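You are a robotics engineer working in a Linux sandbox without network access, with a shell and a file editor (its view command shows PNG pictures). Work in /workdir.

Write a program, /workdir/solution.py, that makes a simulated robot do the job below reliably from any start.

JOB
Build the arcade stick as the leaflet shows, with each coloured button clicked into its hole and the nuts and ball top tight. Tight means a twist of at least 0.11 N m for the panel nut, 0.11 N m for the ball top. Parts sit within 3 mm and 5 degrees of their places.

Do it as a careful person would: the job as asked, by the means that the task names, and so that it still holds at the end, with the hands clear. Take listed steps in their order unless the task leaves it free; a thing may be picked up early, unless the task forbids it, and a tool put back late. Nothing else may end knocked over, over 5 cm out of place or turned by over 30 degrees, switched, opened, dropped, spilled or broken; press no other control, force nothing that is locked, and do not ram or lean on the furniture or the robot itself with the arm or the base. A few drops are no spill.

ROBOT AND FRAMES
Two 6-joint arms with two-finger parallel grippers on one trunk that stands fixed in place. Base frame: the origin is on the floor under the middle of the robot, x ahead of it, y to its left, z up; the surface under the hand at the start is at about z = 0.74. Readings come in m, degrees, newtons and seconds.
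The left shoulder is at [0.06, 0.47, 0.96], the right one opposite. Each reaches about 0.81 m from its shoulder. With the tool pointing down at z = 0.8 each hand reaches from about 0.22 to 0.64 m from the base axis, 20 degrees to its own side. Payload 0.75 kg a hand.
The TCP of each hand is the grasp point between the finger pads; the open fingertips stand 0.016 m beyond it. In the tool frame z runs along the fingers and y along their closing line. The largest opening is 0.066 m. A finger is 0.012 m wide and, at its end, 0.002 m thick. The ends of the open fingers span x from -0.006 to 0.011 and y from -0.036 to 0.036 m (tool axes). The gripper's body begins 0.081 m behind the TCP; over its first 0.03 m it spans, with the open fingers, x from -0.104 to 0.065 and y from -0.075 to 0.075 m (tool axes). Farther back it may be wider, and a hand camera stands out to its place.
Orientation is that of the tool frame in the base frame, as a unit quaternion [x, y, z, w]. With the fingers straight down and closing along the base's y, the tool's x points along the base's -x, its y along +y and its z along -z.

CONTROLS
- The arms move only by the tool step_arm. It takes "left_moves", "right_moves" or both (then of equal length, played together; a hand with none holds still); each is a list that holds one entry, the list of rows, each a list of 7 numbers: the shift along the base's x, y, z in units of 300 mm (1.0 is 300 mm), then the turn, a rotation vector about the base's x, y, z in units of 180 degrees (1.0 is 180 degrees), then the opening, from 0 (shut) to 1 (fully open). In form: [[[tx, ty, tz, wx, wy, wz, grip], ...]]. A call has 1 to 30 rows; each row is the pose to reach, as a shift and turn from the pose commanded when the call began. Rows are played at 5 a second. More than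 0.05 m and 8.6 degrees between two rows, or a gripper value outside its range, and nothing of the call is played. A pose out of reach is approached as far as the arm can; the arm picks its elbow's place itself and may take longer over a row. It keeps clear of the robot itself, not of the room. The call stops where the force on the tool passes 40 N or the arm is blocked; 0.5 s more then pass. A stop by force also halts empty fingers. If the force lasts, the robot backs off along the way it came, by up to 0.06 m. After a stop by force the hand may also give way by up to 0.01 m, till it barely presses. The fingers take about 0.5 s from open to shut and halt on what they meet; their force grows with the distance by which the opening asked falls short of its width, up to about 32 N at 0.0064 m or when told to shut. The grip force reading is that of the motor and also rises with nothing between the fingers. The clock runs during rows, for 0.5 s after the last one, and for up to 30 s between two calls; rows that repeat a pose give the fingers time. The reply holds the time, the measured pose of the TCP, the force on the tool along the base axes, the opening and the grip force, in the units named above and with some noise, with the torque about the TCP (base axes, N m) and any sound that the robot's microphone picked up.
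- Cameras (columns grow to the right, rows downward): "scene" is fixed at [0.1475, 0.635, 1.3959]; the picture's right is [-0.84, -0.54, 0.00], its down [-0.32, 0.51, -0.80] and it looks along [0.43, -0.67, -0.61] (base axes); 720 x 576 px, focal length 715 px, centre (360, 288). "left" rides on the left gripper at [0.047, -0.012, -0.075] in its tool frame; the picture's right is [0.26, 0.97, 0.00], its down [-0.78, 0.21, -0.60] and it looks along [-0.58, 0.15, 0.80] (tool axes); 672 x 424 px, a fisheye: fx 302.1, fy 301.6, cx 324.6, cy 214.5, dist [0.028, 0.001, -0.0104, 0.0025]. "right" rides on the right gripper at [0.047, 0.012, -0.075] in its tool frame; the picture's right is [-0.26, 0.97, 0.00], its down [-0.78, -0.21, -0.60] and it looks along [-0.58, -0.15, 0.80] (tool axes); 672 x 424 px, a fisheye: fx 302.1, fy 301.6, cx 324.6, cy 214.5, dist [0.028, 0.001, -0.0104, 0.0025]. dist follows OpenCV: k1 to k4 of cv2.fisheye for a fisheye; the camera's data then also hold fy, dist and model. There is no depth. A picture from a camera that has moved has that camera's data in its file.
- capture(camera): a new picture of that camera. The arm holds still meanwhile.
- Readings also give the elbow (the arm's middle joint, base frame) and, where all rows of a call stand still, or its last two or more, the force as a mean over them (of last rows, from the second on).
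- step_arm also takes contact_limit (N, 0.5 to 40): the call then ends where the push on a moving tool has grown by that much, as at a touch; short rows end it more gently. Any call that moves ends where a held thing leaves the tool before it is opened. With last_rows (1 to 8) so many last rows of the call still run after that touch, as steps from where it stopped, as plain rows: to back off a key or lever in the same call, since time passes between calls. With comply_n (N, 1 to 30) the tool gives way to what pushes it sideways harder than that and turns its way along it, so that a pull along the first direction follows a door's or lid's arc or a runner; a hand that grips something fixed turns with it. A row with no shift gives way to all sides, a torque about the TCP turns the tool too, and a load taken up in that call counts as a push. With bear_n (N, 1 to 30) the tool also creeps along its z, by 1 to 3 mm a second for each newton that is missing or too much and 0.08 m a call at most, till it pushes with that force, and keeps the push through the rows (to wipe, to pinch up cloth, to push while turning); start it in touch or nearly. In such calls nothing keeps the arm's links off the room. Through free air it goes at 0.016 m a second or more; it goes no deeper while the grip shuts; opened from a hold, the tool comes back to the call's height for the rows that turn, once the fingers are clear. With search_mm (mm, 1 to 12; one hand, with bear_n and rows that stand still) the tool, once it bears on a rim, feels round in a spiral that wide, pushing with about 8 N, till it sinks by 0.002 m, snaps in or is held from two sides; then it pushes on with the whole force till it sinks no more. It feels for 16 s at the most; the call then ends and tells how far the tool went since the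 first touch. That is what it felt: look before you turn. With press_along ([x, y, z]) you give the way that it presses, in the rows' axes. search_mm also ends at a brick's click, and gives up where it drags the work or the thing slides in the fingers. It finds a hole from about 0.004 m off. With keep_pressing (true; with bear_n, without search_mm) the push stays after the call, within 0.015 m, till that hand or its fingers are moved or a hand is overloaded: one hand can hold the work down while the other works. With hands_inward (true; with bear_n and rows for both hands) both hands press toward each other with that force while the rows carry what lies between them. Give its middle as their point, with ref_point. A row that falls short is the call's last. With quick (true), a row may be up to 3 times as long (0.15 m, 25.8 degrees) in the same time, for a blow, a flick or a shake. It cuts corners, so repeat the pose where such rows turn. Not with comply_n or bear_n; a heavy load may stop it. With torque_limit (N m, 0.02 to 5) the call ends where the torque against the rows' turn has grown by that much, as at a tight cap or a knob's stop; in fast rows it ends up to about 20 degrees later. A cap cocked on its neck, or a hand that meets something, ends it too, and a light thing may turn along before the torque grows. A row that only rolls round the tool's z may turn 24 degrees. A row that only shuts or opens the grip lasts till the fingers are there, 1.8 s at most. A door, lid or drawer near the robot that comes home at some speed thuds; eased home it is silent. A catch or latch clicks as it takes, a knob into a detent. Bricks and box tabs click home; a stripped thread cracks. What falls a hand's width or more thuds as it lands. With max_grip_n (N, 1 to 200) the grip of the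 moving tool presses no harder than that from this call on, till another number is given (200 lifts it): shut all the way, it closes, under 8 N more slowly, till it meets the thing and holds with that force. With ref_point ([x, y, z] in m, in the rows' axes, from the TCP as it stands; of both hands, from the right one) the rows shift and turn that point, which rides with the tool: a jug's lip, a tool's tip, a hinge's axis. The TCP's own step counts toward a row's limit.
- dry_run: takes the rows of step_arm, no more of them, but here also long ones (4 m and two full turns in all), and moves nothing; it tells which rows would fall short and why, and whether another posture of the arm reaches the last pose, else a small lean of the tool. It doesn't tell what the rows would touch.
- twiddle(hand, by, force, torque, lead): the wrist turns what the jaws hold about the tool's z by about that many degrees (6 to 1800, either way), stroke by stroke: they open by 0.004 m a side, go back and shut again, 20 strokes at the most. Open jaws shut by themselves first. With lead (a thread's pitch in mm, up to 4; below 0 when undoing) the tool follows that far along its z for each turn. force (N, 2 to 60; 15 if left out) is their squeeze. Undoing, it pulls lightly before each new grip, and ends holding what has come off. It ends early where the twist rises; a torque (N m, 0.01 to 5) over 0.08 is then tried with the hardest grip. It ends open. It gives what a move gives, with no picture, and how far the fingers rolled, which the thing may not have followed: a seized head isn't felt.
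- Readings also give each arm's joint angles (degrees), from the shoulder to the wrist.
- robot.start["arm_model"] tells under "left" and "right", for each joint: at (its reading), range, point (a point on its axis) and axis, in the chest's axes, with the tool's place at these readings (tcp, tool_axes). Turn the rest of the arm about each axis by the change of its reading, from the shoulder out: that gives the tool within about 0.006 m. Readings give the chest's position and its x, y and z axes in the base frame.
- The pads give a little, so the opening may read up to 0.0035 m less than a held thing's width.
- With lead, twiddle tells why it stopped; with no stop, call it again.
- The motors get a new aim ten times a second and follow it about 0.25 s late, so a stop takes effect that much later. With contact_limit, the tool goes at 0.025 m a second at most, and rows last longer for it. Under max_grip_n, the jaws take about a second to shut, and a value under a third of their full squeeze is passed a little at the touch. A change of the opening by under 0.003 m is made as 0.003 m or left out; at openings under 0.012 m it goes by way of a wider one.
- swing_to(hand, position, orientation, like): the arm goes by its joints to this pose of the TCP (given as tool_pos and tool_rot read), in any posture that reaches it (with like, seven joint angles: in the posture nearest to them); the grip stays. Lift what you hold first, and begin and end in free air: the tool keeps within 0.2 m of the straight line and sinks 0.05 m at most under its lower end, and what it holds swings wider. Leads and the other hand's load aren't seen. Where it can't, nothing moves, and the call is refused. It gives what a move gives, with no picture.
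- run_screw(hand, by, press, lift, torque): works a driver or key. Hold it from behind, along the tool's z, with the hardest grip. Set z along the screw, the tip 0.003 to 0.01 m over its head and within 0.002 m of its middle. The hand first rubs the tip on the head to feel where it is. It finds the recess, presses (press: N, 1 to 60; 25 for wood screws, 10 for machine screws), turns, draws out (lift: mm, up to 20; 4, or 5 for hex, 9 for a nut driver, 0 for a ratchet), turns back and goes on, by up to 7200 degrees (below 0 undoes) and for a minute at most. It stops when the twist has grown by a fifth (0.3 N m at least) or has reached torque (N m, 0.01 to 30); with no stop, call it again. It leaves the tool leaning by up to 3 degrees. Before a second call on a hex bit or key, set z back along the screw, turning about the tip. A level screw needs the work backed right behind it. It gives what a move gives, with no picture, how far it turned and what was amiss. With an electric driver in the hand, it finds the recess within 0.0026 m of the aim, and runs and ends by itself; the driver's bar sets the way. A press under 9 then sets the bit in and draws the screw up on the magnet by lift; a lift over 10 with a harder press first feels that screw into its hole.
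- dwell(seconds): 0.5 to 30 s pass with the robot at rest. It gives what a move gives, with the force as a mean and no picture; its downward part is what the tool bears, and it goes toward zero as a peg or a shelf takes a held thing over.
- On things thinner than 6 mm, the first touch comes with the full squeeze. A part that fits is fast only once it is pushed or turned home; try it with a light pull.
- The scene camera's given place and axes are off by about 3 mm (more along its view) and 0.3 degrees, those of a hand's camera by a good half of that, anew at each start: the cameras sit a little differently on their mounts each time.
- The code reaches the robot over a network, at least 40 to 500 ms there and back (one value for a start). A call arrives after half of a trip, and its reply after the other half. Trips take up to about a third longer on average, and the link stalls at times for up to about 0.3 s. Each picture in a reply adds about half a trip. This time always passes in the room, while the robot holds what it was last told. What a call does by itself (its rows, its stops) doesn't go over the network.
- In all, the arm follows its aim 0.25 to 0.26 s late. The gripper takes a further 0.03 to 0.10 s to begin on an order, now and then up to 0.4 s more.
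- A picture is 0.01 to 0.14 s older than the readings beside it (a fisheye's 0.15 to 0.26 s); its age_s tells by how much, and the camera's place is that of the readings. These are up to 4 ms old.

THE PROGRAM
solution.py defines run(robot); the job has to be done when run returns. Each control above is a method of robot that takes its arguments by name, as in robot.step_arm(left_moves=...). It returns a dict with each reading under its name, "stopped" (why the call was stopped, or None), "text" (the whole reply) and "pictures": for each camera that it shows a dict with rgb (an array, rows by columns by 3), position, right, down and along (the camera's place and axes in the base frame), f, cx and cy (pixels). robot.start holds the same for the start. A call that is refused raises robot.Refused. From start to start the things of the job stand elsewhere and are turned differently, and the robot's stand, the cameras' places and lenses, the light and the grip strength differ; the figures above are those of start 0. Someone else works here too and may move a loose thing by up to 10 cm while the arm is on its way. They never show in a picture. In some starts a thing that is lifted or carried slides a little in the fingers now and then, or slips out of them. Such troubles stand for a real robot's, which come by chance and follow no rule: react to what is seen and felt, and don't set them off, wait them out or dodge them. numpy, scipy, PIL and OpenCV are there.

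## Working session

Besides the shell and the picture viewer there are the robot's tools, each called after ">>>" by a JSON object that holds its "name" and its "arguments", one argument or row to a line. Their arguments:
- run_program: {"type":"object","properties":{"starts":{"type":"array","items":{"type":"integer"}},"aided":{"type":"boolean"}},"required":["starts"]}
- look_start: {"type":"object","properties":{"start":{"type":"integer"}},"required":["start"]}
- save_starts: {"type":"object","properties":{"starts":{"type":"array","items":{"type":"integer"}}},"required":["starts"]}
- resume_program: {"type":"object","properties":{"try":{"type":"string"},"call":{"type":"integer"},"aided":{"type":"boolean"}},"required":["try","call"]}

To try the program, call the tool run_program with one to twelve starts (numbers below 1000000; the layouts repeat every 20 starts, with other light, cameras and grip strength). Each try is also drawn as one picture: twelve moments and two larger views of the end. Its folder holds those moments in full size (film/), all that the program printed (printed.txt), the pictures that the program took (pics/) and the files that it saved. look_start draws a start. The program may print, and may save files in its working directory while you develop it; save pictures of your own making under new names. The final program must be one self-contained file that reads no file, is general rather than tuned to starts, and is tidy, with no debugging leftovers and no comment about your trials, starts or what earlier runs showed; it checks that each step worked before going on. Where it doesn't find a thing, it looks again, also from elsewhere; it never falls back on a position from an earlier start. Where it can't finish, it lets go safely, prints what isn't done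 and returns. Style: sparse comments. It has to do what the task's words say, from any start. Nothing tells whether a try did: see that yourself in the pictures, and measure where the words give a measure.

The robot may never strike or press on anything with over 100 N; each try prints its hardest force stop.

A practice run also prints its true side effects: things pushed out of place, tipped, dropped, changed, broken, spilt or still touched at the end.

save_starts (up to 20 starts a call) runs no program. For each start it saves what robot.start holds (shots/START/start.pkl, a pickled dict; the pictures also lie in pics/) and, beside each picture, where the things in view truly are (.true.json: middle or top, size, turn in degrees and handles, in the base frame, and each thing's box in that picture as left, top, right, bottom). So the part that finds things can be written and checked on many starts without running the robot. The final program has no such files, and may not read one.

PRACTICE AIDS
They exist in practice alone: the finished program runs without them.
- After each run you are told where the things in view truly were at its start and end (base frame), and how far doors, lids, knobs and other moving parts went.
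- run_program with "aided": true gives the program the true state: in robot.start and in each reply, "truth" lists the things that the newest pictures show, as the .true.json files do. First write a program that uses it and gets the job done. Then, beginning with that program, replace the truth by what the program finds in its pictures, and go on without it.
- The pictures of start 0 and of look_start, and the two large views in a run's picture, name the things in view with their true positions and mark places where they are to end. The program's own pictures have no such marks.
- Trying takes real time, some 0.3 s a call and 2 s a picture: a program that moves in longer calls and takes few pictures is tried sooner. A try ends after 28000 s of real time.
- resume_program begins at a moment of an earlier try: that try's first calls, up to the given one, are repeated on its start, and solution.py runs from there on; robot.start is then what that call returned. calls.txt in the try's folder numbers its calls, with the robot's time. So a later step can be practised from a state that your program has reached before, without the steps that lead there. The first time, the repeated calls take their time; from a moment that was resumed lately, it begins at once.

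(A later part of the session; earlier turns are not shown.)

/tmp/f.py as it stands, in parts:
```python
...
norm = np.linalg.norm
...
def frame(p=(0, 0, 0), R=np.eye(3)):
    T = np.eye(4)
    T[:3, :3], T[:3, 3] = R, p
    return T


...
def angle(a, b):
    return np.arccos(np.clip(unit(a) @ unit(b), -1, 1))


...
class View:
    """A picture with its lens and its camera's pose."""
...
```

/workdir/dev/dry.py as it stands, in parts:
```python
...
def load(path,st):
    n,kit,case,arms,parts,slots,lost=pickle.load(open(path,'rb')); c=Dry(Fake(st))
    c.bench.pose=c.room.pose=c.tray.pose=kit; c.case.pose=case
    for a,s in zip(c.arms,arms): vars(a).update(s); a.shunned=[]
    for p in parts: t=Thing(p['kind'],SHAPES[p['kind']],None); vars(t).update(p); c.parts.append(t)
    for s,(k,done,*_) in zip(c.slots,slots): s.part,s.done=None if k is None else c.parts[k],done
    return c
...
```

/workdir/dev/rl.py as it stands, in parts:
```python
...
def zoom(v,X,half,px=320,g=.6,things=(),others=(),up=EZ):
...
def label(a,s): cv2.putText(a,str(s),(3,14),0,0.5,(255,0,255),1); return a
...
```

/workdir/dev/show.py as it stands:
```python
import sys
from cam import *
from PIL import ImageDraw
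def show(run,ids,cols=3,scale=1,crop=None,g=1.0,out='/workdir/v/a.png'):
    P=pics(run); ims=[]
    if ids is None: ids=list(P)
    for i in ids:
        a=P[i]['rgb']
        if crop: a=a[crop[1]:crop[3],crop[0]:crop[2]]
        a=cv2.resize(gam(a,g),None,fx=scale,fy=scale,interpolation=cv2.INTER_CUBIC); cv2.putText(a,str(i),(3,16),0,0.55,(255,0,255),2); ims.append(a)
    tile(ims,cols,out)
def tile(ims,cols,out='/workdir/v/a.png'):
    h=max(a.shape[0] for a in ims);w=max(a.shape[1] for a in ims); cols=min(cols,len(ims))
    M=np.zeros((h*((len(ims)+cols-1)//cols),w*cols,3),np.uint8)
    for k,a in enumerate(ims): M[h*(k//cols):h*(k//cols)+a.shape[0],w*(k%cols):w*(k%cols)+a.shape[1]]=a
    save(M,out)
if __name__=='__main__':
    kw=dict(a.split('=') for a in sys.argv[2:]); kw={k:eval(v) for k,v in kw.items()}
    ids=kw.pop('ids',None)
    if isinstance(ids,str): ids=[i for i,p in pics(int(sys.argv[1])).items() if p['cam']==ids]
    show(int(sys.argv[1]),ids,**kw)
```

>>> {"name": "run_program", "arguments": {
  "starts": [200,201,202,203,204,205,206,207,208,209,210,211]
}}

```text
start 200: the program ran to its end; ended at 5432 s after 2072 calls; force stops 1, the hardest at 40 N; side effects: none; picture: runs/055_start200/film.png
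truly, at the start (base frame, m): encoder board middle [0.45, 0.08, 0.766], turned -90.0 degrees; joystick unit middle [0.371, -0.024, 0.789], turned 121.0 degrees; top panel middle [0.565, 0.228, 0.765], turned 0.0 degrees; shaft sleeve middle [0.662, -0.243, 0.768], turned -132.0 degrees; dust washer middle [0.433, -0.175, 0.761], turned -90.0 degrees; panel nut middle [0.444, -0.274, 0.756], turned 51.0 degrees; panel nut middle [0.499, -0.39, 0.746], turned -75.0 degrees; panel nut middle [0.505, -0.195, 0.756], turned 139.0 degrees; panel nut middle [0.494, -0.296, 0.756], turned 81.0 degrees; blue arcade button middle [0.663, -0.3, 0.765], turned -90.0 degrees; red arcade button middle [0.559, -0.246, 0.765], turned -90.0 degrees; yellow arcade button middle [0.427, -0.321, 0.765], turned 91.0 degrees; white arcade button middle [0.559, -0.191, 0.765], turned -56.0 degrees; white arcade button middle [0.452, -0.394, 0.755], turned -95.0 degrees; yellow arcade button middle [0.611, -0.192, 0.765], turned -90.0 degrees; blue arcade button middle [0.672, -0.377, 0.755], turned -144.0 degrees
truly, at the end (base frame, m): top panel middle [0.556, 0.018, 0.801], turned -92.0 degrees; shaft sleeve middle [0.559, 0.089, 0.82], turned -70.0 degrees; dust washer middle [0.559, 0.089, 0.804], turned -157.0 degrees; panel nut middle [0.495, 0.125, 0.809], turned 159.0 degrees; panel nut middle [0.623, 0.12, 0.809], turned -11.0 degrees; panel nut middle [0.488, -0.083, 0.809], turned 161.0 degrees; panel nut middle [0.616, -0.088, 0.809], turned 51.0 degrees; blue arcade button middle [0.576, 0.031, 0.795], turned -37.0 degrees; red arcade button middle [0.541, -0.074, 0.795], turned -72.0 degrees; yellow arcade button middle [0.549, -0.002, 0.795], turned 33.0 degrees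; white arcade button middle [0.579, -0.075, 0.795], turned -27.0 degrees; white arcade button middle [0.538, 0.032, 0.795], turned -177.0 degrees; yellow arcade button middle [0.586, -0.039, 0.795], turned -104.0 degrees; blue arcade button middle [0.548, -0.038, 0.795], turned -103.0 degrees; red arcade button middle [0.587, -0.003, 0.795], turned 67.0 degrees; ball top middle [0.559, 0.089, 0.855], turned 167.0 degrees
Setback: the left hand does not reach that far.
Setback: the fingers missed the panel.
Setback: the fingers missed the panel.
Setback: the right hand did not get through: out of reach.
The arcade stick is built.

start 201: the program ran to its end; ended at 4235 s after 1528 calls; force stops 0; side effects: none; picture: runs/055_start201/film.png
truly, at the start (base frame, m): encoder board middle [0.4, 0.08, 0.766], turned -90.0 degrees; joystick unit middle [0.369, -0.037, 0.794], turned 10.0 degrees; top panel middle [0.515, 0.228, 0.765], turned 0.0 degrees; shaft sleeve middle [0.407, -0.323, 0.768], turned -37.0 degrees; dust washer middle [0.383, -0.175, 0.761], turned -90.0 degrees; panel nut middle [0.428, -0.168, 0.756], turned 21.0 degrees; panel nut middle [0.559, -0.377, 0.746], turned -47.0 degrees; panel nut middle [0.405, -0.39, 0.746], turned -38.0 degrees; panel nut middle [0.433, -0.216, 0.756], turned 8.0 degrees; blue arcade button middle [0.61, -0.357, 0.755], turned 94.0 degrees; red arcade button middle [0.461, -0.297, 0.765], turned -62.0 degrees; yellow arcade button middle [0.495, -0.379, 0.755], turned 1.0 degrees; white arcade button middle [0.613, -0.246, 0.765], turned -90.0 degrees; white arcade button middle [0.509, -0.192, 0.765], turned -90.0 degrees; yellow arcade button middle [0.561, -0.192, 0.765], turned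 -90.0 degrees; blue arcade button middle [0.613, -0.192, 0.765], turned -90.0 degrees
truly, at the end (base frame, m): top panel middle [0.51, 0.015, 0.801], turned -90.0 degrees; shaft sleeve middle [0.511, 0.087, 0.82], turned 80.0 degrees; dust washer middle [0.512, 0.086, 0.804], turned -159.0 degrees; panel nut middle [0.446, -0.088, 0.809], turned 34.0 degrees; panel nut middle [0.445, 0.12, 0.809], turned 82.0 degrees; panel nut middle [0.573, 0.12, 0.809], turned 50.0 degrees; panel nut middle [0.574, -0.088, 0.809], turned 91.0 degrees; blue arcade button middle [0.504, -0.041, 0.795], turned 124.0 degrees; red arcade button middle [0.499, -0.077, 0.795], turned -42.0 degrees; yellow arcade button middle [0.504, -0.005, 0.795], turned 102.0 degrees; white arcade button middle [0.492, 0.029, 0.795], turned -60.0 degrees; white arcade button middle [0.537, -0.076, 0.795], turned -87.0 degrees; yellow arcade button middle [0.542, -0.04, 0.795], turned -53.0 degrees; blue arcade button middle [0.53, 0.03, 0.795], turned -43.0 degrees; red arcade button middle [0.542, -0.004, 0.795], turned -15.0 degrees; ball top middle [0.511, 0.087, 0.855], turned -30.0 degrees
The arcade stick is built.

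start 202: the program ran to its end; ended at 3797 s after 1489 calls; force stops 0; side effects: none; picture: runs/055_start202/film.png
truly, at the start (base frame, m): encoder board middle [0.35, 0.08, 0.766], turned -90.0 degrees; joystick unit middle [0.306, -0.05, 0.794], turned 67.0 degrees; top panel middle [0.465, 0.228, 0.765], turned 0.0 degrees; shaft sleeve middle [0.504, -0.152, 0.768], turned -178.0 degrees; dust washer middle [0.333, -0.175, 0.761], turned -90.0 degrees; panel nut middle [0.385, -0.175, 0.756], turned 0.0 degrees; panel nut middle [0.397, -0.241, 0.756], turned -33.0 degrees; panel nut middle [0.439, -0.336, 0.756], turned -9.0 degrees; panel nut middle [0.394, -0.303, 0.756], turned -156.0 degrees; blue arcade button middle [0.554, -0.368, 0.755], turned -128.0 degrees; red arcade button middle [0.497, -0.358, 0.755], turned -70.0 degrees; yellow arcade button middle [0.511, -0.246, 0.765], turned -90.0 degrees; white arcade button middle [0.563, -0.246, 0.765], turned -90.0 degrees; white arcade button middle [0.459, -0.192, 0.765], turned -90.0 degrees; yellow arcade button middle [0.511, -0.192, 0.765], turned -90.0 degrees; blue arcade button middle [0.563, -0.192, 0.765], turned -90.0 degrees
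truly, at the end (base frame, m): top panel middle [0.492, -0.015, 0.801], turned -88.0 degrees; shaft sleeve middle [0.492, 0.055, 0.82], turned 125.0 degrees; dust washer middle [0.492, 0.055, 0.804], turned -107.0 degrees; panel nut middle [0.431, -0.12, 0.809], turned 14.0 degrees; panel nut middle [0.559, -0.117, 0.809], turned -75.0 degrees; panel nut middle [0.553, 0.091, 0.809], turned 47.0 degrees; panel nut middle [0.425, 0.088, 0.809], turned 174.0 degrees; blue arcade button middle [0.488, -0.071, 0.795], turned -91.0 degrees; red arcade button middle [0.525, -0.034, 0.795], turned -93.0 degrees; yellow arcade button middle [0.487, -0.036, 0.795], turned -69.0 degrees; white arcade button middle [0.474, -0.002, 0.795], turned -88.0 degrees; white arcade button middle [0.521, -0.107, 0.795], turned -89.0 degrees; yellow arcade button middle [0.526, -0.07, 0.795], turned -88.0 degrees; blue arcade button middle [0.512, -0.001, 0.795], turned -43.0 degrees; red arcade button middle [0.483, -0.108, 0.795], turned -127.0 degrees; ball top middle [0.492, 0.055, 0.855], turned 63.0 degrees
Setback: the right hand did not get through: stopped in row 20 (right hand): the held thing left the tool; the commanded pose is now the measured one.
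The arcade stick is built.

start 203: the program ran to its end; ended at 3875 s after 1468 calls; force stops 0; side effects: none; picture: runs/055_start203/film.png
truly, at the start (base frame, m): encoder board middle [0.35, 0.08, 0.766], turned -90.0 degrees; joystick unit middle [0.269, -0.03, 0.789], turned -161.0 degrees; top panel middle [0.465, 0.228, 0.765], turned 0.0 degrees; shaft sleeve middle [0.363, -0.111, 0.768], turned 145.0 degrees; dust washer middle [0.333, -0.175, 0.761], turned -90.0 degrees; panel nut middle [0.426, -0.212, 0.756], turned -175.0 degrees; panel nut middle [0.397, -0.209, 0.756], turned -90.0 degrees; panel nut middle [0.341, -0.3, 0.756], turned -22.0 degrees; panel nut middle [0.383, -0.307, 0.756], turned -33.0 degrees; blue arcade button middle [0.487, -0.36, 0.755], turned 76.0 degrees; red arcade button middle [0.346, -0.371, 0.755], turned 8.0 degrees; yellow arcade button middle [0.511, -0.246, 0.765], turned -90.0 degrees; white arcade button middle [0.563, -0.246, 0.765], turned -90.0 degrees; white arcade button middle [0.332, -0.232, 0.765], turned -49.0 degrees; yellow arcade button middle [0.511, -0.192, 0.765], turned -90.0 degrees; blue arcade button middle [0.386, -0.254, 0.765], turned 4.0 degrees
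truly, at the end (base frame, m): top panel middle [0.492, -0.012, 0.801], turned -89.0 degrees; shaft sleeve middle [0.491, 0.059, 0.82], turned 154.0 degrees; dust washer middle [0.492, 0.059, 0.804], turned -167.0 degrees; panel nut middle [0.43, -0.116, 0.809], turned -113.0 degrees; panel nut middle [0.558, -0.113, 0.809], turned -16.0 degrees; panel nut middle [0.553, 0.095, 0.809], turned 41.0 degrees; panel nut middle [0.425, 0.091, 0.809], turned -65.0 degrees; blue arcade button middle [0.487, -0.068, 0.795], turned 133.0 degrees; red arcade button middle [0.482, -0.104, 0.795], turned -133.0 degrees; yellow arcade button middle [0.486, -0.032, 0.795], turned -53.0 degrees; white arcade button middle [0.52, -0.103, 0.795], turned -113.0 degrees; white arcade button middle [0.473, 0.002, 0.795], turned 32.0 degrees; yellow arcade button middle [0.525, -0.067, 0.795], turned -78.0 degrees; blue arcade button middle [0.511, 0.003, 0.795], turned 91.0 degrees; red arcade button middle [0.524, -0.031, 0.795], turned -9.0 degrees; ball top middle [0.491, 0.06, 0.855], turned -156.0 degrees
The arcade stick is built.

start 204: the program ran to its end; ended at 24952 s after 8339 calls; force stops 0; side effects: none; picture: runs/055_start204/film.png
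truly, at the start (base frame, m): encoder board middle [0.4, 0.08, 0.766], turned -90.0 degrees; joystick unit middle [0.311, 0.085, 0.788], turned 103.0 degrees; top panel middle [0.515, 0.228, 0.765], turned 0.0 degrees; shaft sleeve middle [0.408, -0.115, 0.768], turned -48.0 degrees; dust washer middle [0.383, -0.175, 0.761], turned -90.0 degrees; panel nut middle [0.457, -0.158, 0.756], turned -86.0 degrees; panel nut middle [0.447, -0.209, 0.756], turned -90.0 degrees; panel nut middle [0.39, -0.309, 0.756], turned -171.0 degrees; panel nut middle [0.447, -0.315, 0.756], turned -90.0 degrees; blue arcade button middle [0.62, -0.396, 0.755], turned -33.0 degrees; red arcade button middle [0.509, -0.246, 0.765], turned -90.0 degrees; yellow arcade button middle [0.531, -0.376, 0.755], turned 159.0 degrees; white arcade button middle [0.563, -0.376, 0.755], turned -67.0 degrees; white arcade button middle [0.445, -0.27, 0.765], turned -157.0 degrees; yellow arcade button middle [0.561, -0.192, 0.765], turned -90.0 degrees; blue arcade button middle [0.613, -0.192, 0.765], turned -90.0 degrees
truly, at the end (base frame, m): joystick unit middle [0.529, 0.075, 0.801], turned -92.0 degrees; top panel middle [0.524, 0.005, 0.801], turned -92.0 degrees; shaft sleeve middle [0.41, -0.115, 0.768], turned -48.0 degrees; dust washer middle [0.385, -0.175, 0.761], turned -90.0 degrees; panel nut middle [0.456, -0.096, 0.809], turned -62.0 degrees; panel nut middle [0.584, -0.101, 0.809], turned -131.0 degrees; panel nut middle [0.592, 0.107, 0.809], turned -104.0 degrees; panel nut middle [0.465, 0.112, 0.809], turned -51.0 degrees; blue arcade button middle [0.516, -0.051, 0.795], turned 73.0 degrees; red arcade button middle [0.556, -0.017, 0.795], turned -127.0 degrees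; yellow arcade button middle [0.531, -0.376, 0.755], turned 159.0 degrees; white arcade button middle [0.563, -0.376, 0.755], turned -67.0 degrees; white arcade button middle [0.547, -0.089, 0.795], turned 171.0 degrees; yellow arcade button middle [0.554, -0.053, 0.795], turned -103.0 degrees; blue arcade button middle [0.545, 0.018, 0.795], turned -44.0 degrees; red arcade button middle [0.509, -0.087, 0.795], turned -72.0 degrees
Setback: no white button is in sight.
Setback: no white button is in sight.
Setback: no white button is in sight.
Setback: no white button is in sight.
Setback: no yellow button is in sight.
Setback: no yellow button is in sight.
Setback: no yellow button is in sight.
Setback: no yellow button is in sight.
Setback: no white button is in sight.
Setback: no white button is in sight.
Setback: no white button is in sight.
Setback: no white button is in sight.
Setback: no yellow button is in sight.
Setback: no yellow button is in sight.
Setback: no yellow button is in sight.
Setback: no yellow button is in sight.
Not done: white button, yellow button, sleeve, washer, ball

start 205: the program ran to its end; ended at 4607 s after 1820 calls; force stops 0; side effects: none; picture: runs/055_start205/film.png
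truly, at the start (base frame, m): encoder board middle [0.4, 0.08, 0.766], turned -90.0 degrees; joystick unit middle [0.311, -0.039, 0.788], turned 76.0 degrees; top panel middle [0.515, 0.228, 0.765], turned 0.0 degrees; shaft sleeve middle [0.402, -0.122, 0.768], turned -81.0 degrees; dust washer middle [0.383, -0.175, 0.761], turned -90.0 degrees; panel nut middle [0.438, -0.17, 0.756], turned 120.0 degrees; panel nut middle [0.454, -0.267, 0.756], turned 134.0 degrees; panel nut middle [0.386, -0.395, 0.746], turned 21.0 degrees; panel nut middle [0.492, -0.338, 0.756], turned -26.0 degrees; blue arcade button middle [0.398, -0.303, 0.765], turned 5.0 degrees; red arcade button middle [0.509, -0.246, 0.765], turned -90.0 degrees; yellow arcade button middle [0.561, -0.246, 0.765], turned -90.0 degrees; white arcade button middle [0.555, -0.367, 0.755], turned -123.0 degrees; white arcade button middle [0.509, -0.192, 0.765], turned -90.0 degrees; yellow arcade button middle [0.561, -0.192, 0.765], turned -90.0 degrees; blue arcade button middle [0.613, -0.192, 0.765], turned -90.0 degrees
truly, at the end (base frame, m): top panel middle [0.521, 0.008, 0.801], turned -91.0 degrees; shaft sleeve middle [0.524, 0.079, 0.82], turned -69.0 degrees; dust washer middle [0.523, 0.079, 0.804], turned 35.0 degrees; panel nut middle [0.455, -0.094, 0.809], turned 143.0 degrees; panel nut middle [0.583, -0.096, 0.809], turned -121.0 degrees; panel nut middle [0.586, 0.112, 0.809], turned 112.0 degrees; panel nut middle [0.458, 0.114, 0.809], turned 28.0 degrees; blue arcade button middle [0.514, -0.048, 0.795], turned 89.0 degrees; red arcade button middle [0.552, -0.012, 0.795], turned -10.0 degrees; yellow arcade button middle [0.514, -0.012, 0.795], turned -40.0 degrees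; white arcade button middle [0.503, 0.023, 0.795], turned -34.0 degrees; white arcade button middle [0.545, -0.084, 0.795], turned -82.0 degrees; yellow arcade button middle [0.552, -0.048, 0.795], turned -77.0 degrees; blue arcade button middle [0.541, 0.022, 0.795], turned -34.0 degrees; red arcade button middle [0.507, -0.083, 0.795], turned 162.0 degrees; ball top middle [0.524, 0.079, 0.855], turned -16.0 degrees
Setback: the right hand did not get through: stopped in row 6 (right hand): the held thing left the tool; the commanded pose is now the measured one.
The arcade stick is built.

start 206: the program ran to its end; ended at 3865 s after 1424 calls; force stops 0; side effects: none; picture: runs/055_start206/film.png
truly, at the start (base frame, m): encoder board middle [0.35, 0.08, 0.766], turned -90.0 degrees; joystick unit middle [0.3, -0.044, 0.794], turned -152.0 degrees; top panel middle [0.465, 0.228, 0.765], turned 0.0 degrees; shaft sleeve middle [0.514, -0.392, 0.758], turned -78.0 degrees; dust washer middle [0.333, -0.175, 0.761], turned -90.0 degrees; panel nut middle [0.379, -0.126, 0.756], turned -66.0 degrees; panel nut middle [0.569, -0.389, 0.746], turned 5.0 degrees; panel nut middle [0.413, -0.232, 0.756], turned -173.0 degrees; panel nut middle [0.397, -0.365, 0.746], turned 71.0 degrees; blue arcade button middle [0.563, -0.3, 0.765], turned -90.0 degrees; red arcade button middle [0.447, -0.389, 0.755], turned -137.0 degrees; yellow arcade button middle [0.511, -0.246, 0.765], turned -90.0 degrees; white arcade button middle [0.402, -0.283, 0.765], turned -131.0 degrees; white arcade button middle [0.459, -0.192, 0.765], turned -90.0 degrees; yellow arcade button middle [0.346, -0.37, 0.755], turned 108.0 degrees; blue arcade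 button middle [0.563, -0.192, 0.765], turned -90.0 degrees
truly, at the end (base frame, m): top panel middle [0.489, -0.012, 0.801], turned -87.0 degrees; shaft sleeve middle [0.487, 0.059, 0.82], turned 28.0 degrees; dust washer middle [0.487, 0.058, 0.804], turned -7.0 degrees; panel nut middle [0.43, -0.119, 0.809], turned -54.0 degrees; panel nut middle [0.548, 0.096, 0.809], turned 94.0 degrees; panel nut middle [0.558, -0.112, 0.809], turned 152.0 degrees; panel nut middle [0.42, 0.089, 0.809], turned -139.0 degrees; blue arcade button middle [0.486, -0.068, 0.795], turned -22.0 degrees; red arcade button middle [0.482, -0.104, 0.795], turned -105.0 degrees; yellow arcade button middle [0.524, -0.066, 0.795], turned -77.0 degrees; white arcade button middle [0.471, 0.001, 0.795], turned -178.0 degrees; white arcade button middle [0.52, -0.102, 0.795], turned -83.0 degrees; yellow arcade button middle [0.484, -0.032, 0.795], turned 46.0 degrees; blue arcade button middle [0.508, 0.003, 0.795], turned -42.0 degrees; red arcade button middle [0.522, -0.03, 0.795], turned -117.0 degrees; ball top middle [0.487, 0.059, 0.855], turned -6.0 degrees
Setback: the joystick does not go into its place.
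The arcade stick is built.

start 207: the program ran to its end; ended at 3565 s after 1413 calls; force stops 0; side effects: none; picture: runs/055_start207/film.png
truly, at the start (base frame, m): encoder board middle [0.3, 0.08, 0.766], turned -90.0 degrees; joystick unit middle [0.259, -0.077, 0.794], turned -45.0 degrees; top panel middle [0.415, 0.228, 0.765], turned 0.0 degrees; shaft sleeve middle [0.38, -0.149, 0.768], turned 173.0 degrees; dust washer middle [0.283, -0.175, 0.761], turned -90.0 degrees; panel nut middle [0.347, -0.156, 0.756], turned -90.0 degrees; panel nut middle [0.498, -0.347, 0.752], turned 23.0 degrees; panel nut middle [0.333, -0.106, 0.756], turned -118.0 degrees; panel nut middle [0.316, -0.31, 0.756], turned -53.0 degrees; blue arcade button middle [0.377, -0.353, 0.757], turned -4.0 degrees; red arcade button middle [0.409, -0.246, 0.765], turned -90.0 degrees; yellow arcade button middle [0.461, -0.246, 0.765], turned -90.0 degrees; white arcade button middle [0.513, -0.246, 0.765], turned -90.0 degrees; white arcade button middle [0.409, -0.192, 0.765], turned -90.0 degrees; yellow arcade button middle [0.461, -0.192, 0.765], turned -90.0 degrees; blue arcade button middle [0.315, -0.24, 0.765], turned -125.0 degrees
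truly, at the end (base frame, m): top panel middle [0.445, -0.013, 0.801], turned -89.0 degrees; shaft sleeve middle [0.445, 0.058, 0.82], turned 133.0 degrees; dust washer middle [0.445, 0.057, 0.804], turned -165.0 degrees; panel nut middle [0.511, -0.115, 0.809], turned -82.0 degrees; panel nut middle [0.506, 0.093, 0.809], turned -145.0 degrees; panel nut middle [0.383, -0.118, 0.809], turned -82.0 degrees; panel nut middle [0.378, 0.09, 0.809], turned -92.0 degrees; blue arcade button middle [0.441, -0.069, 0.795], turned 21.0 degrees; red arcade button middle [0.478, -0.032, 0.795], turned -93.0 degrees; yellow arcade button middle [0.44, -0.033, 0.795], turned -59.0 degrees; white arcade button middle [0.427, 0.001, 0.795], turned -98.0 degrees; white arcade button middle [0.474, -0.104, 0.795], turned -88.0 degrees; yellow arcade button middle [0.479, -0.068, 0.795], turned -82.0 degrees; blue arcade button middle [0.465, 0.002, 0.795], turned 177.0 degrees; red arcade button middle [0.436, -0.105, 0.795], turned 11.0 degrees; ball top middle [0.445, 0.058, 0.855], turned -81.0 degrees
The arcade stick is built.

start 208: the program ran to its end; ended at 4455 s after 1694 calls; force stops 0; side effects: none; picture: runs/055_start208/film.png
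truly, at the start (base frame, m): encoder board middle [0.45, 0.08, 0.766], turned -90.0 degrees; joystick unit middle [0.37, -0.031, 0.789], turned -67.0 degrees; top panel middle [0.565, 0.228, 0.765], turned 0.0 degrees; shaft sleeve middle [0.482, -0.245, 0.768], turned 88.0 degrees; dust washer middle [0.433, -0.175, 0.761], turned -90.0 degrees; panel nut middle [0.434, -0.331, 0.756], turned -49.0 degrees; panel nut middle [0.517, -0.269, 0.756], turned 16.0 degrees; panel nut middle [0.554, -0.348, 0.751], turned -154.0 degrees; panel nut middle [0.484, -0.122, 0.756], turned 42.0 degrees; blue arcade button middle [0.663, -0.3, 0.765], turned -90.0 degrees; red arcade button middle [0.621, -0.36, 0.755], turned -101.0 degrees; yellow arcade button middle [0.611, -0.246, 0.765], turned -90.0 degrees; white arcade button middle [0.663, -0.246, 0.765], turned -90.0 degrees; white arcade button middle [0.427, -0.229, 0.765], turned -22.0 degrees; yellow arcade button middle [0.611, -0.192, 0.765], turned -90.0 degrees; blue arcade button middle [0.452, -0.394, 0.755], turned -67.0 degrees
truly, at the end (base frame, m): top panel middle [0.552, 0.022, 0.801], turned -92.0 degrees; shaft sleeve middle [0.558, 0.092, 0.82], turned 27.0 degrees; dust washer middle [0.557, 0.092, 0.804], turned -5.0 degrees; panel nut middle [0.493, 0.129, 0.809], turned -38.0 degrees; panel nut middle [0.612, -0.084, 0.809], turned 102.0 degrees; panel nut middle [0.621, 0.123, 0.809], turned 5.0 degrees; panel nut middle [0.484, -0.079, 0.809], turned 37.0 degrees; blue arcade button middle [0.544, -0.034, 0.795], turned -68.0 degrees; red arcade button middle [0.536, -0.07, 0.795], turned -80.0 degrees; yellow arcade button middle [0.545, 0.002, 0.795], turned -105.0 degrees; white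 arcade button middle [0.574, -0.071, 0.795], turned -72.0 degrees; white arcade button middle [0.535, 0.037, 0.795], turned -114.0 degrees; yellow arcade button middle [0.582, -0.035, 0.795], turned -52.0 degrees; blue arcade button middle [0.573, 0.035, 0.795], turned -81.0 degrees; red arcade button middle [0.583, 0.001, 0.795], turned -97.0 degrees; ball top middle [0.558, 0.092, 0.855], turned -136.0 degrees
Setback: the left hand did not get through: stopped in row 7 (left hand): the held thing left the tool; the commanded pose is now the measured one.
The arcade stick is built.

start 209: the program ran to its end; ended at 3366 s after 1287 calls; force stops 0; side effects: none; picture: runs/055_start209/film.png
truly, at the start (base frame, m): encoder board middle [0.35, 0.03, 0.766], turned -90.0 degrees; joystick unit middle [0.336, -0.108, 0.794], turned -15.0 degrees; top panel middle [0.465, 0.178, 0.765], turned 0.0 degrees; shaft sleeve middle [0.567, -0.209, 0.768], turned -28.0 degrees; dust washer middle [0.333, -0.225, 0.761], turned -90.0 degrees; panel nut middle [0.398, -0.254, 0.756], turned 179.0 degrees; panel nut middle [0.558, -0.432, 0.746], turned 36.0 degrees; panel nut middle [0.445, -0.428, 0.746], turned -45.0 degrees; panel nut middle [0.397, -0.365, 0.756], turned -90.0 degrees; blue arcade button middle [0.563, -0.35, 0.765], turned -90.0 degrees; red arcade button middle [0.459, -0.296, 0.765], turned -90.0 degrees; yellow arcade button middle [0.511, -0.296, 0.765], turned -90.0 degrees; white arcade button middle [0.563, -0.296, 0.765], turned -90.0 degrees; white arcade button middle [0.406, -0.3, 0.765], turned 92.0 degrees; yellow arcade button middle [0.361, -0.425, 0.755], turned 8.0 degrees; blue arcade button middle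 [0.503, -0.425, 0.755], turned -137.0 degrees
truly, at the end (base frame, m): top panel middle [0.468, -0.039, 0.801], turned -88.0 degrees; shaft sleeve middle [0.466, 0.032, 0.82], turned -35.0 degrees; dust washer middle [0.466, 0.031, 0.804], turned 14.0 degrees; panel nut middle [0.408, -0.145, 0.809], turned -171.0 degrees; panel nut middle [0.527, 0.068, 0.809], turned 140.0 degrees; panel nut middle [0.399, 0.063, 0.809], turned 115.0 degrees; panel nut middle [0.536, -0.14, 0.809], turned 11.0 degrees; blue arcade button middle [0.487, -0.024, 0.795], turned -22.0 degrees; red arcade button middle [0.501, -0.058, 0.795], turned -12.0 degrees; yellow arcade button middle [0.502, -0.094, 0.795], turned -67.0 degrees; white arcade button middle [0.498, -0.13, 0.795], turned -107.0 degrees; white arcade button middle [0.449, -0.026, 0.795], turned 159.0 degrees; yellow arcade button middle [0.463, -0.059, 0.795], turned 76.0 degrees; blue arcade button middle [0.464, -0.095, 0.795], turned -99.0 degrees; red arcade button middle [0.46, -0.131, 0.795], turned 124.0 degrees; ball top middle [0.466, 0.032, 0.855], turned -124.0 degrees
The arcade stick is built.

start 210: the program ran to its end; ended at 3786 s after 1547 calls; force stops 0; side effects: none; picture: runs/055_start210/film.png
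truly, at the start (base frame, m): encoder board middle [0.3, 0.08, 0.766], turned -90.0 degrees; joystick unit middle [0.305, -0.076, 0.794], turned 6.0 degrees; top panel middle [0.415, 0.228, 0.765], turned 0.0 degrees; shaft sleeve middle [0.403, -0.154, 0.768], turned 120.0 degrees; dust washer middle [0.283, -0.175, 0.761], turned -90.0 degrees; panel nut middle [0.331, -0.158, 0.756], turned 9.0 degrees; panel nut middle [0.347, -0.209, 0.756], turned -90.0 degrees; panel nut middle [0.311, -0.331, 0.756], turned 171.0 degrees; panel nut middle [0.282, -0.394, 0.746], turned 13.0 degrees; blue arcade button middle [0.369, -0.367, 0.755], turned 136.0 degrees; red arcade button middle [0.409, -0.246, 0.765], turned -90.0 degrees; yellow arcade button middle [0.433, -0.389, 0.755], turned 26.0 degrees; white arcade button middle [0.353, -0.261, 0.765], turned 118.0 degrees; white arcade button middle [0.409, -0.192, 0.765], turned -90.0 degrees; yellow arcade button middle [0.461, -0.192, 0.765], turned -90.0 degrees; blue arcade button middle [0.513, -0.192, 0.765], turned -90.0 degrees
truly, at the end (base frame, m): top panel middle [0.445, -0.014, 0.801], turned -88.0 degrees; shaft sleeve middle [0.444, 0.057, 0.82], turned 77.0 degrees; dust washer middle [0.445, 0.057, 0.804], turned -167.0 degrees; panel nut middle [0.385, -0.12, 0.809], turned 36.0 degrees; panel nut middle [0.513, -0.115, 0.809], turned -88.0 degrees; panel nut middle [0.377, 0.088, 0.809], turned 131.0 degrees; panel nut middle [0.505, 0.093, 0.809], turned 43.0 degrees; blue arcade button middle [0.441, -0.07, 0.795], turned 163.0 degrees; red arcade button middle [0.478, -0.033, 0.795], turned -103.0 degrees; yellow arcade button middle [0.44, -0.034, 0.795], turned 64.0 degrees; white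 arcade button middle [0.427, 0.0, 0.795], turned 111.0 degrees; white arcade button middle [0.475, -0.105, 0.795], turned -103.0 degrees; yellow arcade button middle [0.479, -0.069, 0.795], turned -78.0 degrees; blue arcade button middle [0.465, 0.001, 0.795], turned -92.0 degrees; red arcade button middle [0.437, -0.106, 0.795], turned -144.0 degrees; ball top middle [0.444, 0.057, 0.855], turned -135.0 degrees
The arcade stick is built.

start 211: the program ran to its end; ended at 3540 s after 1343 calls; force stops 0; side effects: none; picture: runs/055_start211/film.png
truly, at the start (base frame, m): encoder board middle [0.35, 0.08, 0.766], turned -90.0 degrees; joystick unit middle [0.274, -0.027, 0.79], turned -115.0 degrees; top panel middle [0.465, 0.228, 0.765], turned 0.0 degrees; shaft sleeve middle [0.337, -0.11, 0.768], turned -90.0 degrees; dust washer middle [0.333, -0.175, 0.761], turned -90.0 degrees; panel nut middle [0.389, -0.136, 0.756], turned 171.0 degrees; panel nut middle [0.41, -0.186, 0.756], turned 172.0 degrees; panel nut middle [0.355, -0.27, 0.756], turned 33.0 degrees; panel nut middle [0.336, -0.332, 0.756], turned 145.0 degrees; blue arcade button middle [0.522, -0.362, 0.755], turned -136.0 degrees; red arcade button middle [0.346, -0.393, 0.755], turned 140.0 degrees; yellow arcade button middle [0.413, -0.333, 0.765], turned 100.0 degrees; white arcade button middle [0.563, -0.246, 0.765], turned -90.0 degrees; white arcade button middle [0.422, -0.256, 0.765], turned -17.0 degrees; yellow arcade button middle [0.511, -0.192, 0.765], turned -90.0 degrees; blue arcade button middle [0.563, -0.192, 0.765], turned -90.0 degrees
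truly, at the end (base frame, m): top panel middle [0.489, -0.012, 0.801], turned -87.0 degrees; shaft sleeve middle [0.486, 0.059, 0.82], turned -77.0 degrees; dust washer middle [0.487, 0.059, 0.804], turned -10.0 degrees; panel nut middle [0.431, -0.119, 0.809], turned -166.0 degrees; panel nut middle [0.558, -0.112, 0.809], turned -122.0 degrees; panel nut middle [0.419, 0.089, 0.809], turned 163.0 degrees; panel nut middle [0.547, 0.096, 0.809], turned -139.0 degrees; blue arcade button middle [0.486, -0.069, 0.795], turned -104.0 degrees; red arcade button middle [0.482, -0.105, 0.795], turned -169.0 degrees; yellow arcade button middle [0.484, -0.033, 0.795], turned -167.0 degrees; white arcade button middle [0.52, -0.103, 0.795], turned -99.0 degrees; white arcade button middle [0.471, 0.0, 0.795], turned 66.0 degrees; yellow arcade button middle [0.524, -0.067, 0.795], turned -71.0 degrees; blue arcade button middle [0.509, 0.003, 0.795], turned -51.0 degrees; red arcade button middle [0.522, -0.031, 0.795], turned -12.0 degrees; ball top middle [0.487, 0.059, 0.855], turned 168.0 degrees
The arcade stick is built.
```

```bash
cd /workdir; cp solution.py dev/final_v1.py; ls runs/055_start204 ; ls runs/055_start204/pics | wc -l; ls runs/055_start204/pics | head -20; head -c 700 runs/055_start204/pics/$(ls runs/055_start204/pics | grep json | sed -n 8p); head -5 runs/055_start204/calls.txt | cut -c1-200; nproc; cat dev/harness.py | head -120
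```

```text
calls.txt
film
film.png
pics
printed.txt
solution.py
4340
000_left.json
000_left.png
000_right.json
000_right.png
000_scene.json
000_scene.png
009_left.json
009_left.png
012_left.json
012_left.png
016_left.json
016_left.png
021_left.json
021_left.png
026_left.json
026_left.png
030_left.json
030_left.png
034_left.json
034_left.png
{"position": [0.5302, 0.1715, 0.9775], "right": [0.9859, -0.0952, 0.1373], "down": [-0.1613, -0.7576, 0.6325], "along": [0.0438, -0.6457, -0.7623], "f": 302.1, "cx": 324.6, "cy": 214.5, "fy": 301.6, "dist": [0.028, 0.001, -0.0104, 0.0025], "model": "fisheye", "age_s": 0.23}1 5.5 s swing_to
2 7.0 s swing_to
3 8.5 s step_arm
4 15.3 s step_arm
5 18.2 s step_arm
2


import pickle as _pickle, sys as _sys, time as _time
LOG = []
_out = open('out.txt', 'w')
np.set_printoptions(precision=2, suppress=True, linewidth=220)
def say(*a):
    print(len(Spy.calls), *a, file=_out); _out.flush()
def keep(tag, **kw):
    kw = {k: (dict(rgb=v.rgb, pose=v.pose.copy(), focal=v.focal, centre=v.centre, dist=v.dist, free=np.packbits(v.free), tool=getattr(v, 'tool', None), width=getattr(v, 'width', None)) if isinstance(v, View) else copy.deepcopy(v)) for k, v in kw.items()}
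    _pickle.dump((tag, len(Spy.calls), kw), _log); _log.flush()
_log = open('log.pkl', 'wb')
def mmdeg(d): return np.r_[d[:3] * 1e3, d[3:] / DEG]
class Spy:
    calls = []
    def __init__(s, robot): s.robot = robot; s.start = robot.start; s.Refused = robot.Refused; s.truth = robot.start.get('truth'); s.clock = 0
    def __getattr__(s, name):
        def call(**kw):
            r = getattr(s.robot, name)(**kw); Spy.calls.append(name)
            if r.get('truth'): s.truth = r['truth']
            s.clock = r.get('clock', s.clock)
            extra = [l for l in r['text'].split('\n') if (l.split(':')[0] not in r or 'heard' in l) and 'joints allow' not in l]
            if name != 'capture' and (extra or r['stopped']): say('   >>', name, r['stopped'], extra)
            keep('call', name=name, kw=kw, reply={k: v for k, v in r.items() if k != 'pictures'})
            return r
        return call
```

View /workdir/runs/055_start204/film.png

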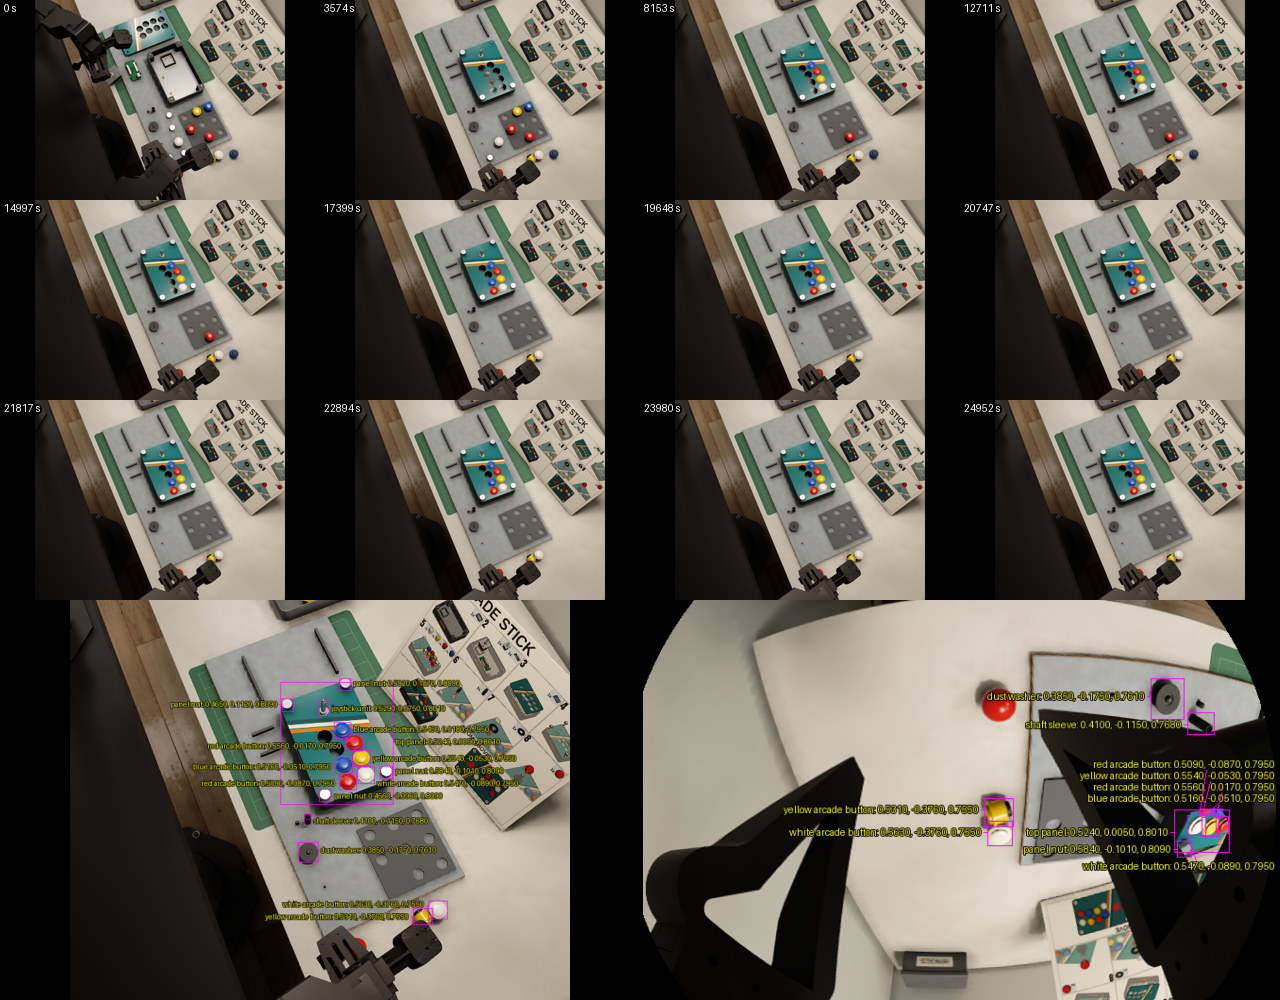

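```bash
cd /workdir/dev; cat > t119.py <<'E'
from rl import *
import json,os
from PIL import Image
d='/workdir/runs/055_start204/pics/'
fs=sorted([f for f in os.listdir(d) if f.endswith('.json') and f[0].isdigit() and 'true' not in f],key=lambda f:int(f.split('_')[0]))
X=np.array([0.547,-0.376,0.755]); ims=[]
for f in fs:
    n=int(f.split('_')[0])
    if n>420: break
    j=json.load(open(d+f)); T=frame(j['position'],np.transpose([j['right'],j['down'],j['along']]))
    r=X-T[:3,3]
    if 'scene' in f and n>0: continue
    if 'scene' in f or (norm(r)<0.3 and angle(r,T[:3,2])<0.6):
        j['rgb']=np.array(Image.open(d+f[:-4]+'png').convert('RGB')); v=View(j,T)
        ims.append(label(zoom(v,X,0.06,200,.8),f[:-5]))
print(len(ims)); tile(ims[:28],7)
E
python3 t119.py; grep -n "yellow\|white" /workdir/shots/4/pics/000_scene.true.json | head; ls /workdir/runs | grep -E "start(4|24|44|104|144|164|184)$"
```

```text
15
1:{"time_s": 0.0, "things": [{"name": "encoder board", "centre": [0.4, 0.08, 0.766], "size": [0.09, 0.04, 0.012], "yaw": -90.0, "tilt": 0, "foot_top_z": [0.76, 0.772], "box": [207, 364, 264, 409]}, {"name": "joystick unit", "centre": [0.311, 0.085, 0.788], "size": [0.054, 0.07, 0.088], "yaw": 103.0, "tilt": 13, "foot_top_z": [0.737, 0.839], "box": [215, 407, 275, 471]}, {"name": "top panel", "centre": [0.515, 0.228, 0.765], "size": [0.236, 0.156, 0.003], "yaw": 0.0, "tilt": 0, "foot_top_z": [0.764, 0.767], "box": [46, 272, 178, 439]}, {"name": "shaft sleeve", "centre": [0.408, -0.115, 0.768], "size": [0.013, 0.013, 0.036], "yaw": -48.0, "tilt": 0, "foot_top_z": [0.75, 0.785], "box": [345, 323, 354, 338]}, {"name": "dust washer", "centre": [0.383, -0.175, 0.761], "size": [0.037, 0.037, 0.002], "yaw": -90.0, "tilt": 0, "foot_top_z": [0.76, 0.762], "box": [379, 320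, 404, 344]}, {"name": "panel nut", "centre": [0.457, -0.158, 0.756], "size": [0.022, 0.022, 0.013], "yaw": -86.0, "tilt": 0, "foot_top_z": [0.75, 0.763], "box": [355, 288, 370, 303]}, {"name": "panel nut", "centre": [0.447, -0.209, 0.756], "size": [0.022, 0.022, 0.013], "yaw": -90.0, "tilt": 0, "foot_top_z": [0.75, 0.763], "box": [387, 282, 402, 297]}, {"name": "panel nut", "centre": [0.39, -0.309, 0.756], "size": [0.022, 0.022, 0.013], "yaw": -171.0, "tilt": 0, "foot_top_z": [0.75, 0.763], "box": [460, 290, 475, 305]}, {"name": "panel nut", "centre": [0.447, -0.315, 0.756], "size": [0.022, 0.022, 0.013], "yaw": -90.0, "tilt": 0, "foot_top_z": [0.75, 0.763]}, {"name": "blue arcade button", "centre": [0.62, -0.396, 0.755], "size": [0.033, 0.033, 0.03], "yaw": -33.0, "tilt": 180, "foot_top_z": [0.74, 0.77], "box": [442, 155, 462, 176]}, {"name": "red arcade button", "centre": [0.509, -0.246, 0.765], "size": [0.033, 0.033, 0.03], "yaw": -90.0, "tilt": 0, "foot_top_z": [0.75, 0.78], "box": [390, 235, 411, 257]}, {"name": "yellow arcade button", "centre": [0.531, -0.376, 0.755], "size": [0.033, 0.033, 0.03], "yaw": 159.0, "tilt": 82, "foot_top_z": [0.734, 0.777], "box": [455, 199, 471, 220]}, {"name": "white arcade button", "centre": [0.563, -0.376, 0.755], "size": [0.033, 0.033, 0.03], "yaw": -67.0, "tilt": 0, "foot_top_z": [0.74, 0.77], "box": [448, 184, 468, 205]}, {"name": "white arcade button", "centre": [0.445, -0.27, 0.765], "size": [0.033, 0.033, 0.03], "yaw": -157.0, "tilt": 0, "foot_top_z": [0.75, 0.78], "box": [420, 262, 442, 285]}, {"name": "yellow arcade button", "centre": [0.561, -0.192, 0.765], "size": [0.033, 0.033, 0.03], "yaw": -90.0, "tilt": 0, "foot_top_z": [0.75, 0.78], "box": [347, 220, 367, 242]}, {"name": "blue arcade button", "centre": [0.613, -0.192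, 0.765], "size": [0.033, 0.033, 0.03], "yaw": -90.0, "tilt": 0, "foot_top_z": [0.75, 0.78], "box": [334, 194, 355, 216]}]}
028_start44
029_start44
031_start4
032_start4
033_start4
036_start4
037_start4
038_start4
039_start104
044_start144
046_start164
052_start184
```

View /workdir/v/a.png

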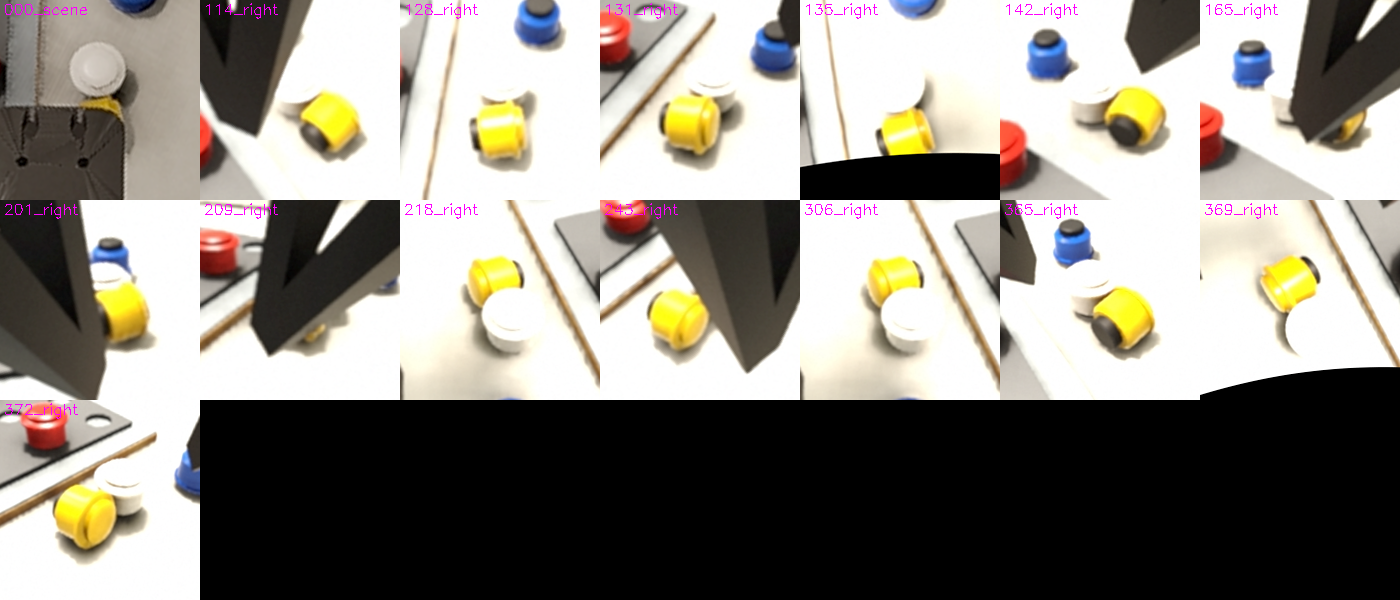

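>>> {"name": "save_starts", "arguments": {
  "starts": [204]
}}

```text
shots/204: start.pkl, pics/000_scene.true.json, pics/000_right.true.json, pics/000_left.true.json
```

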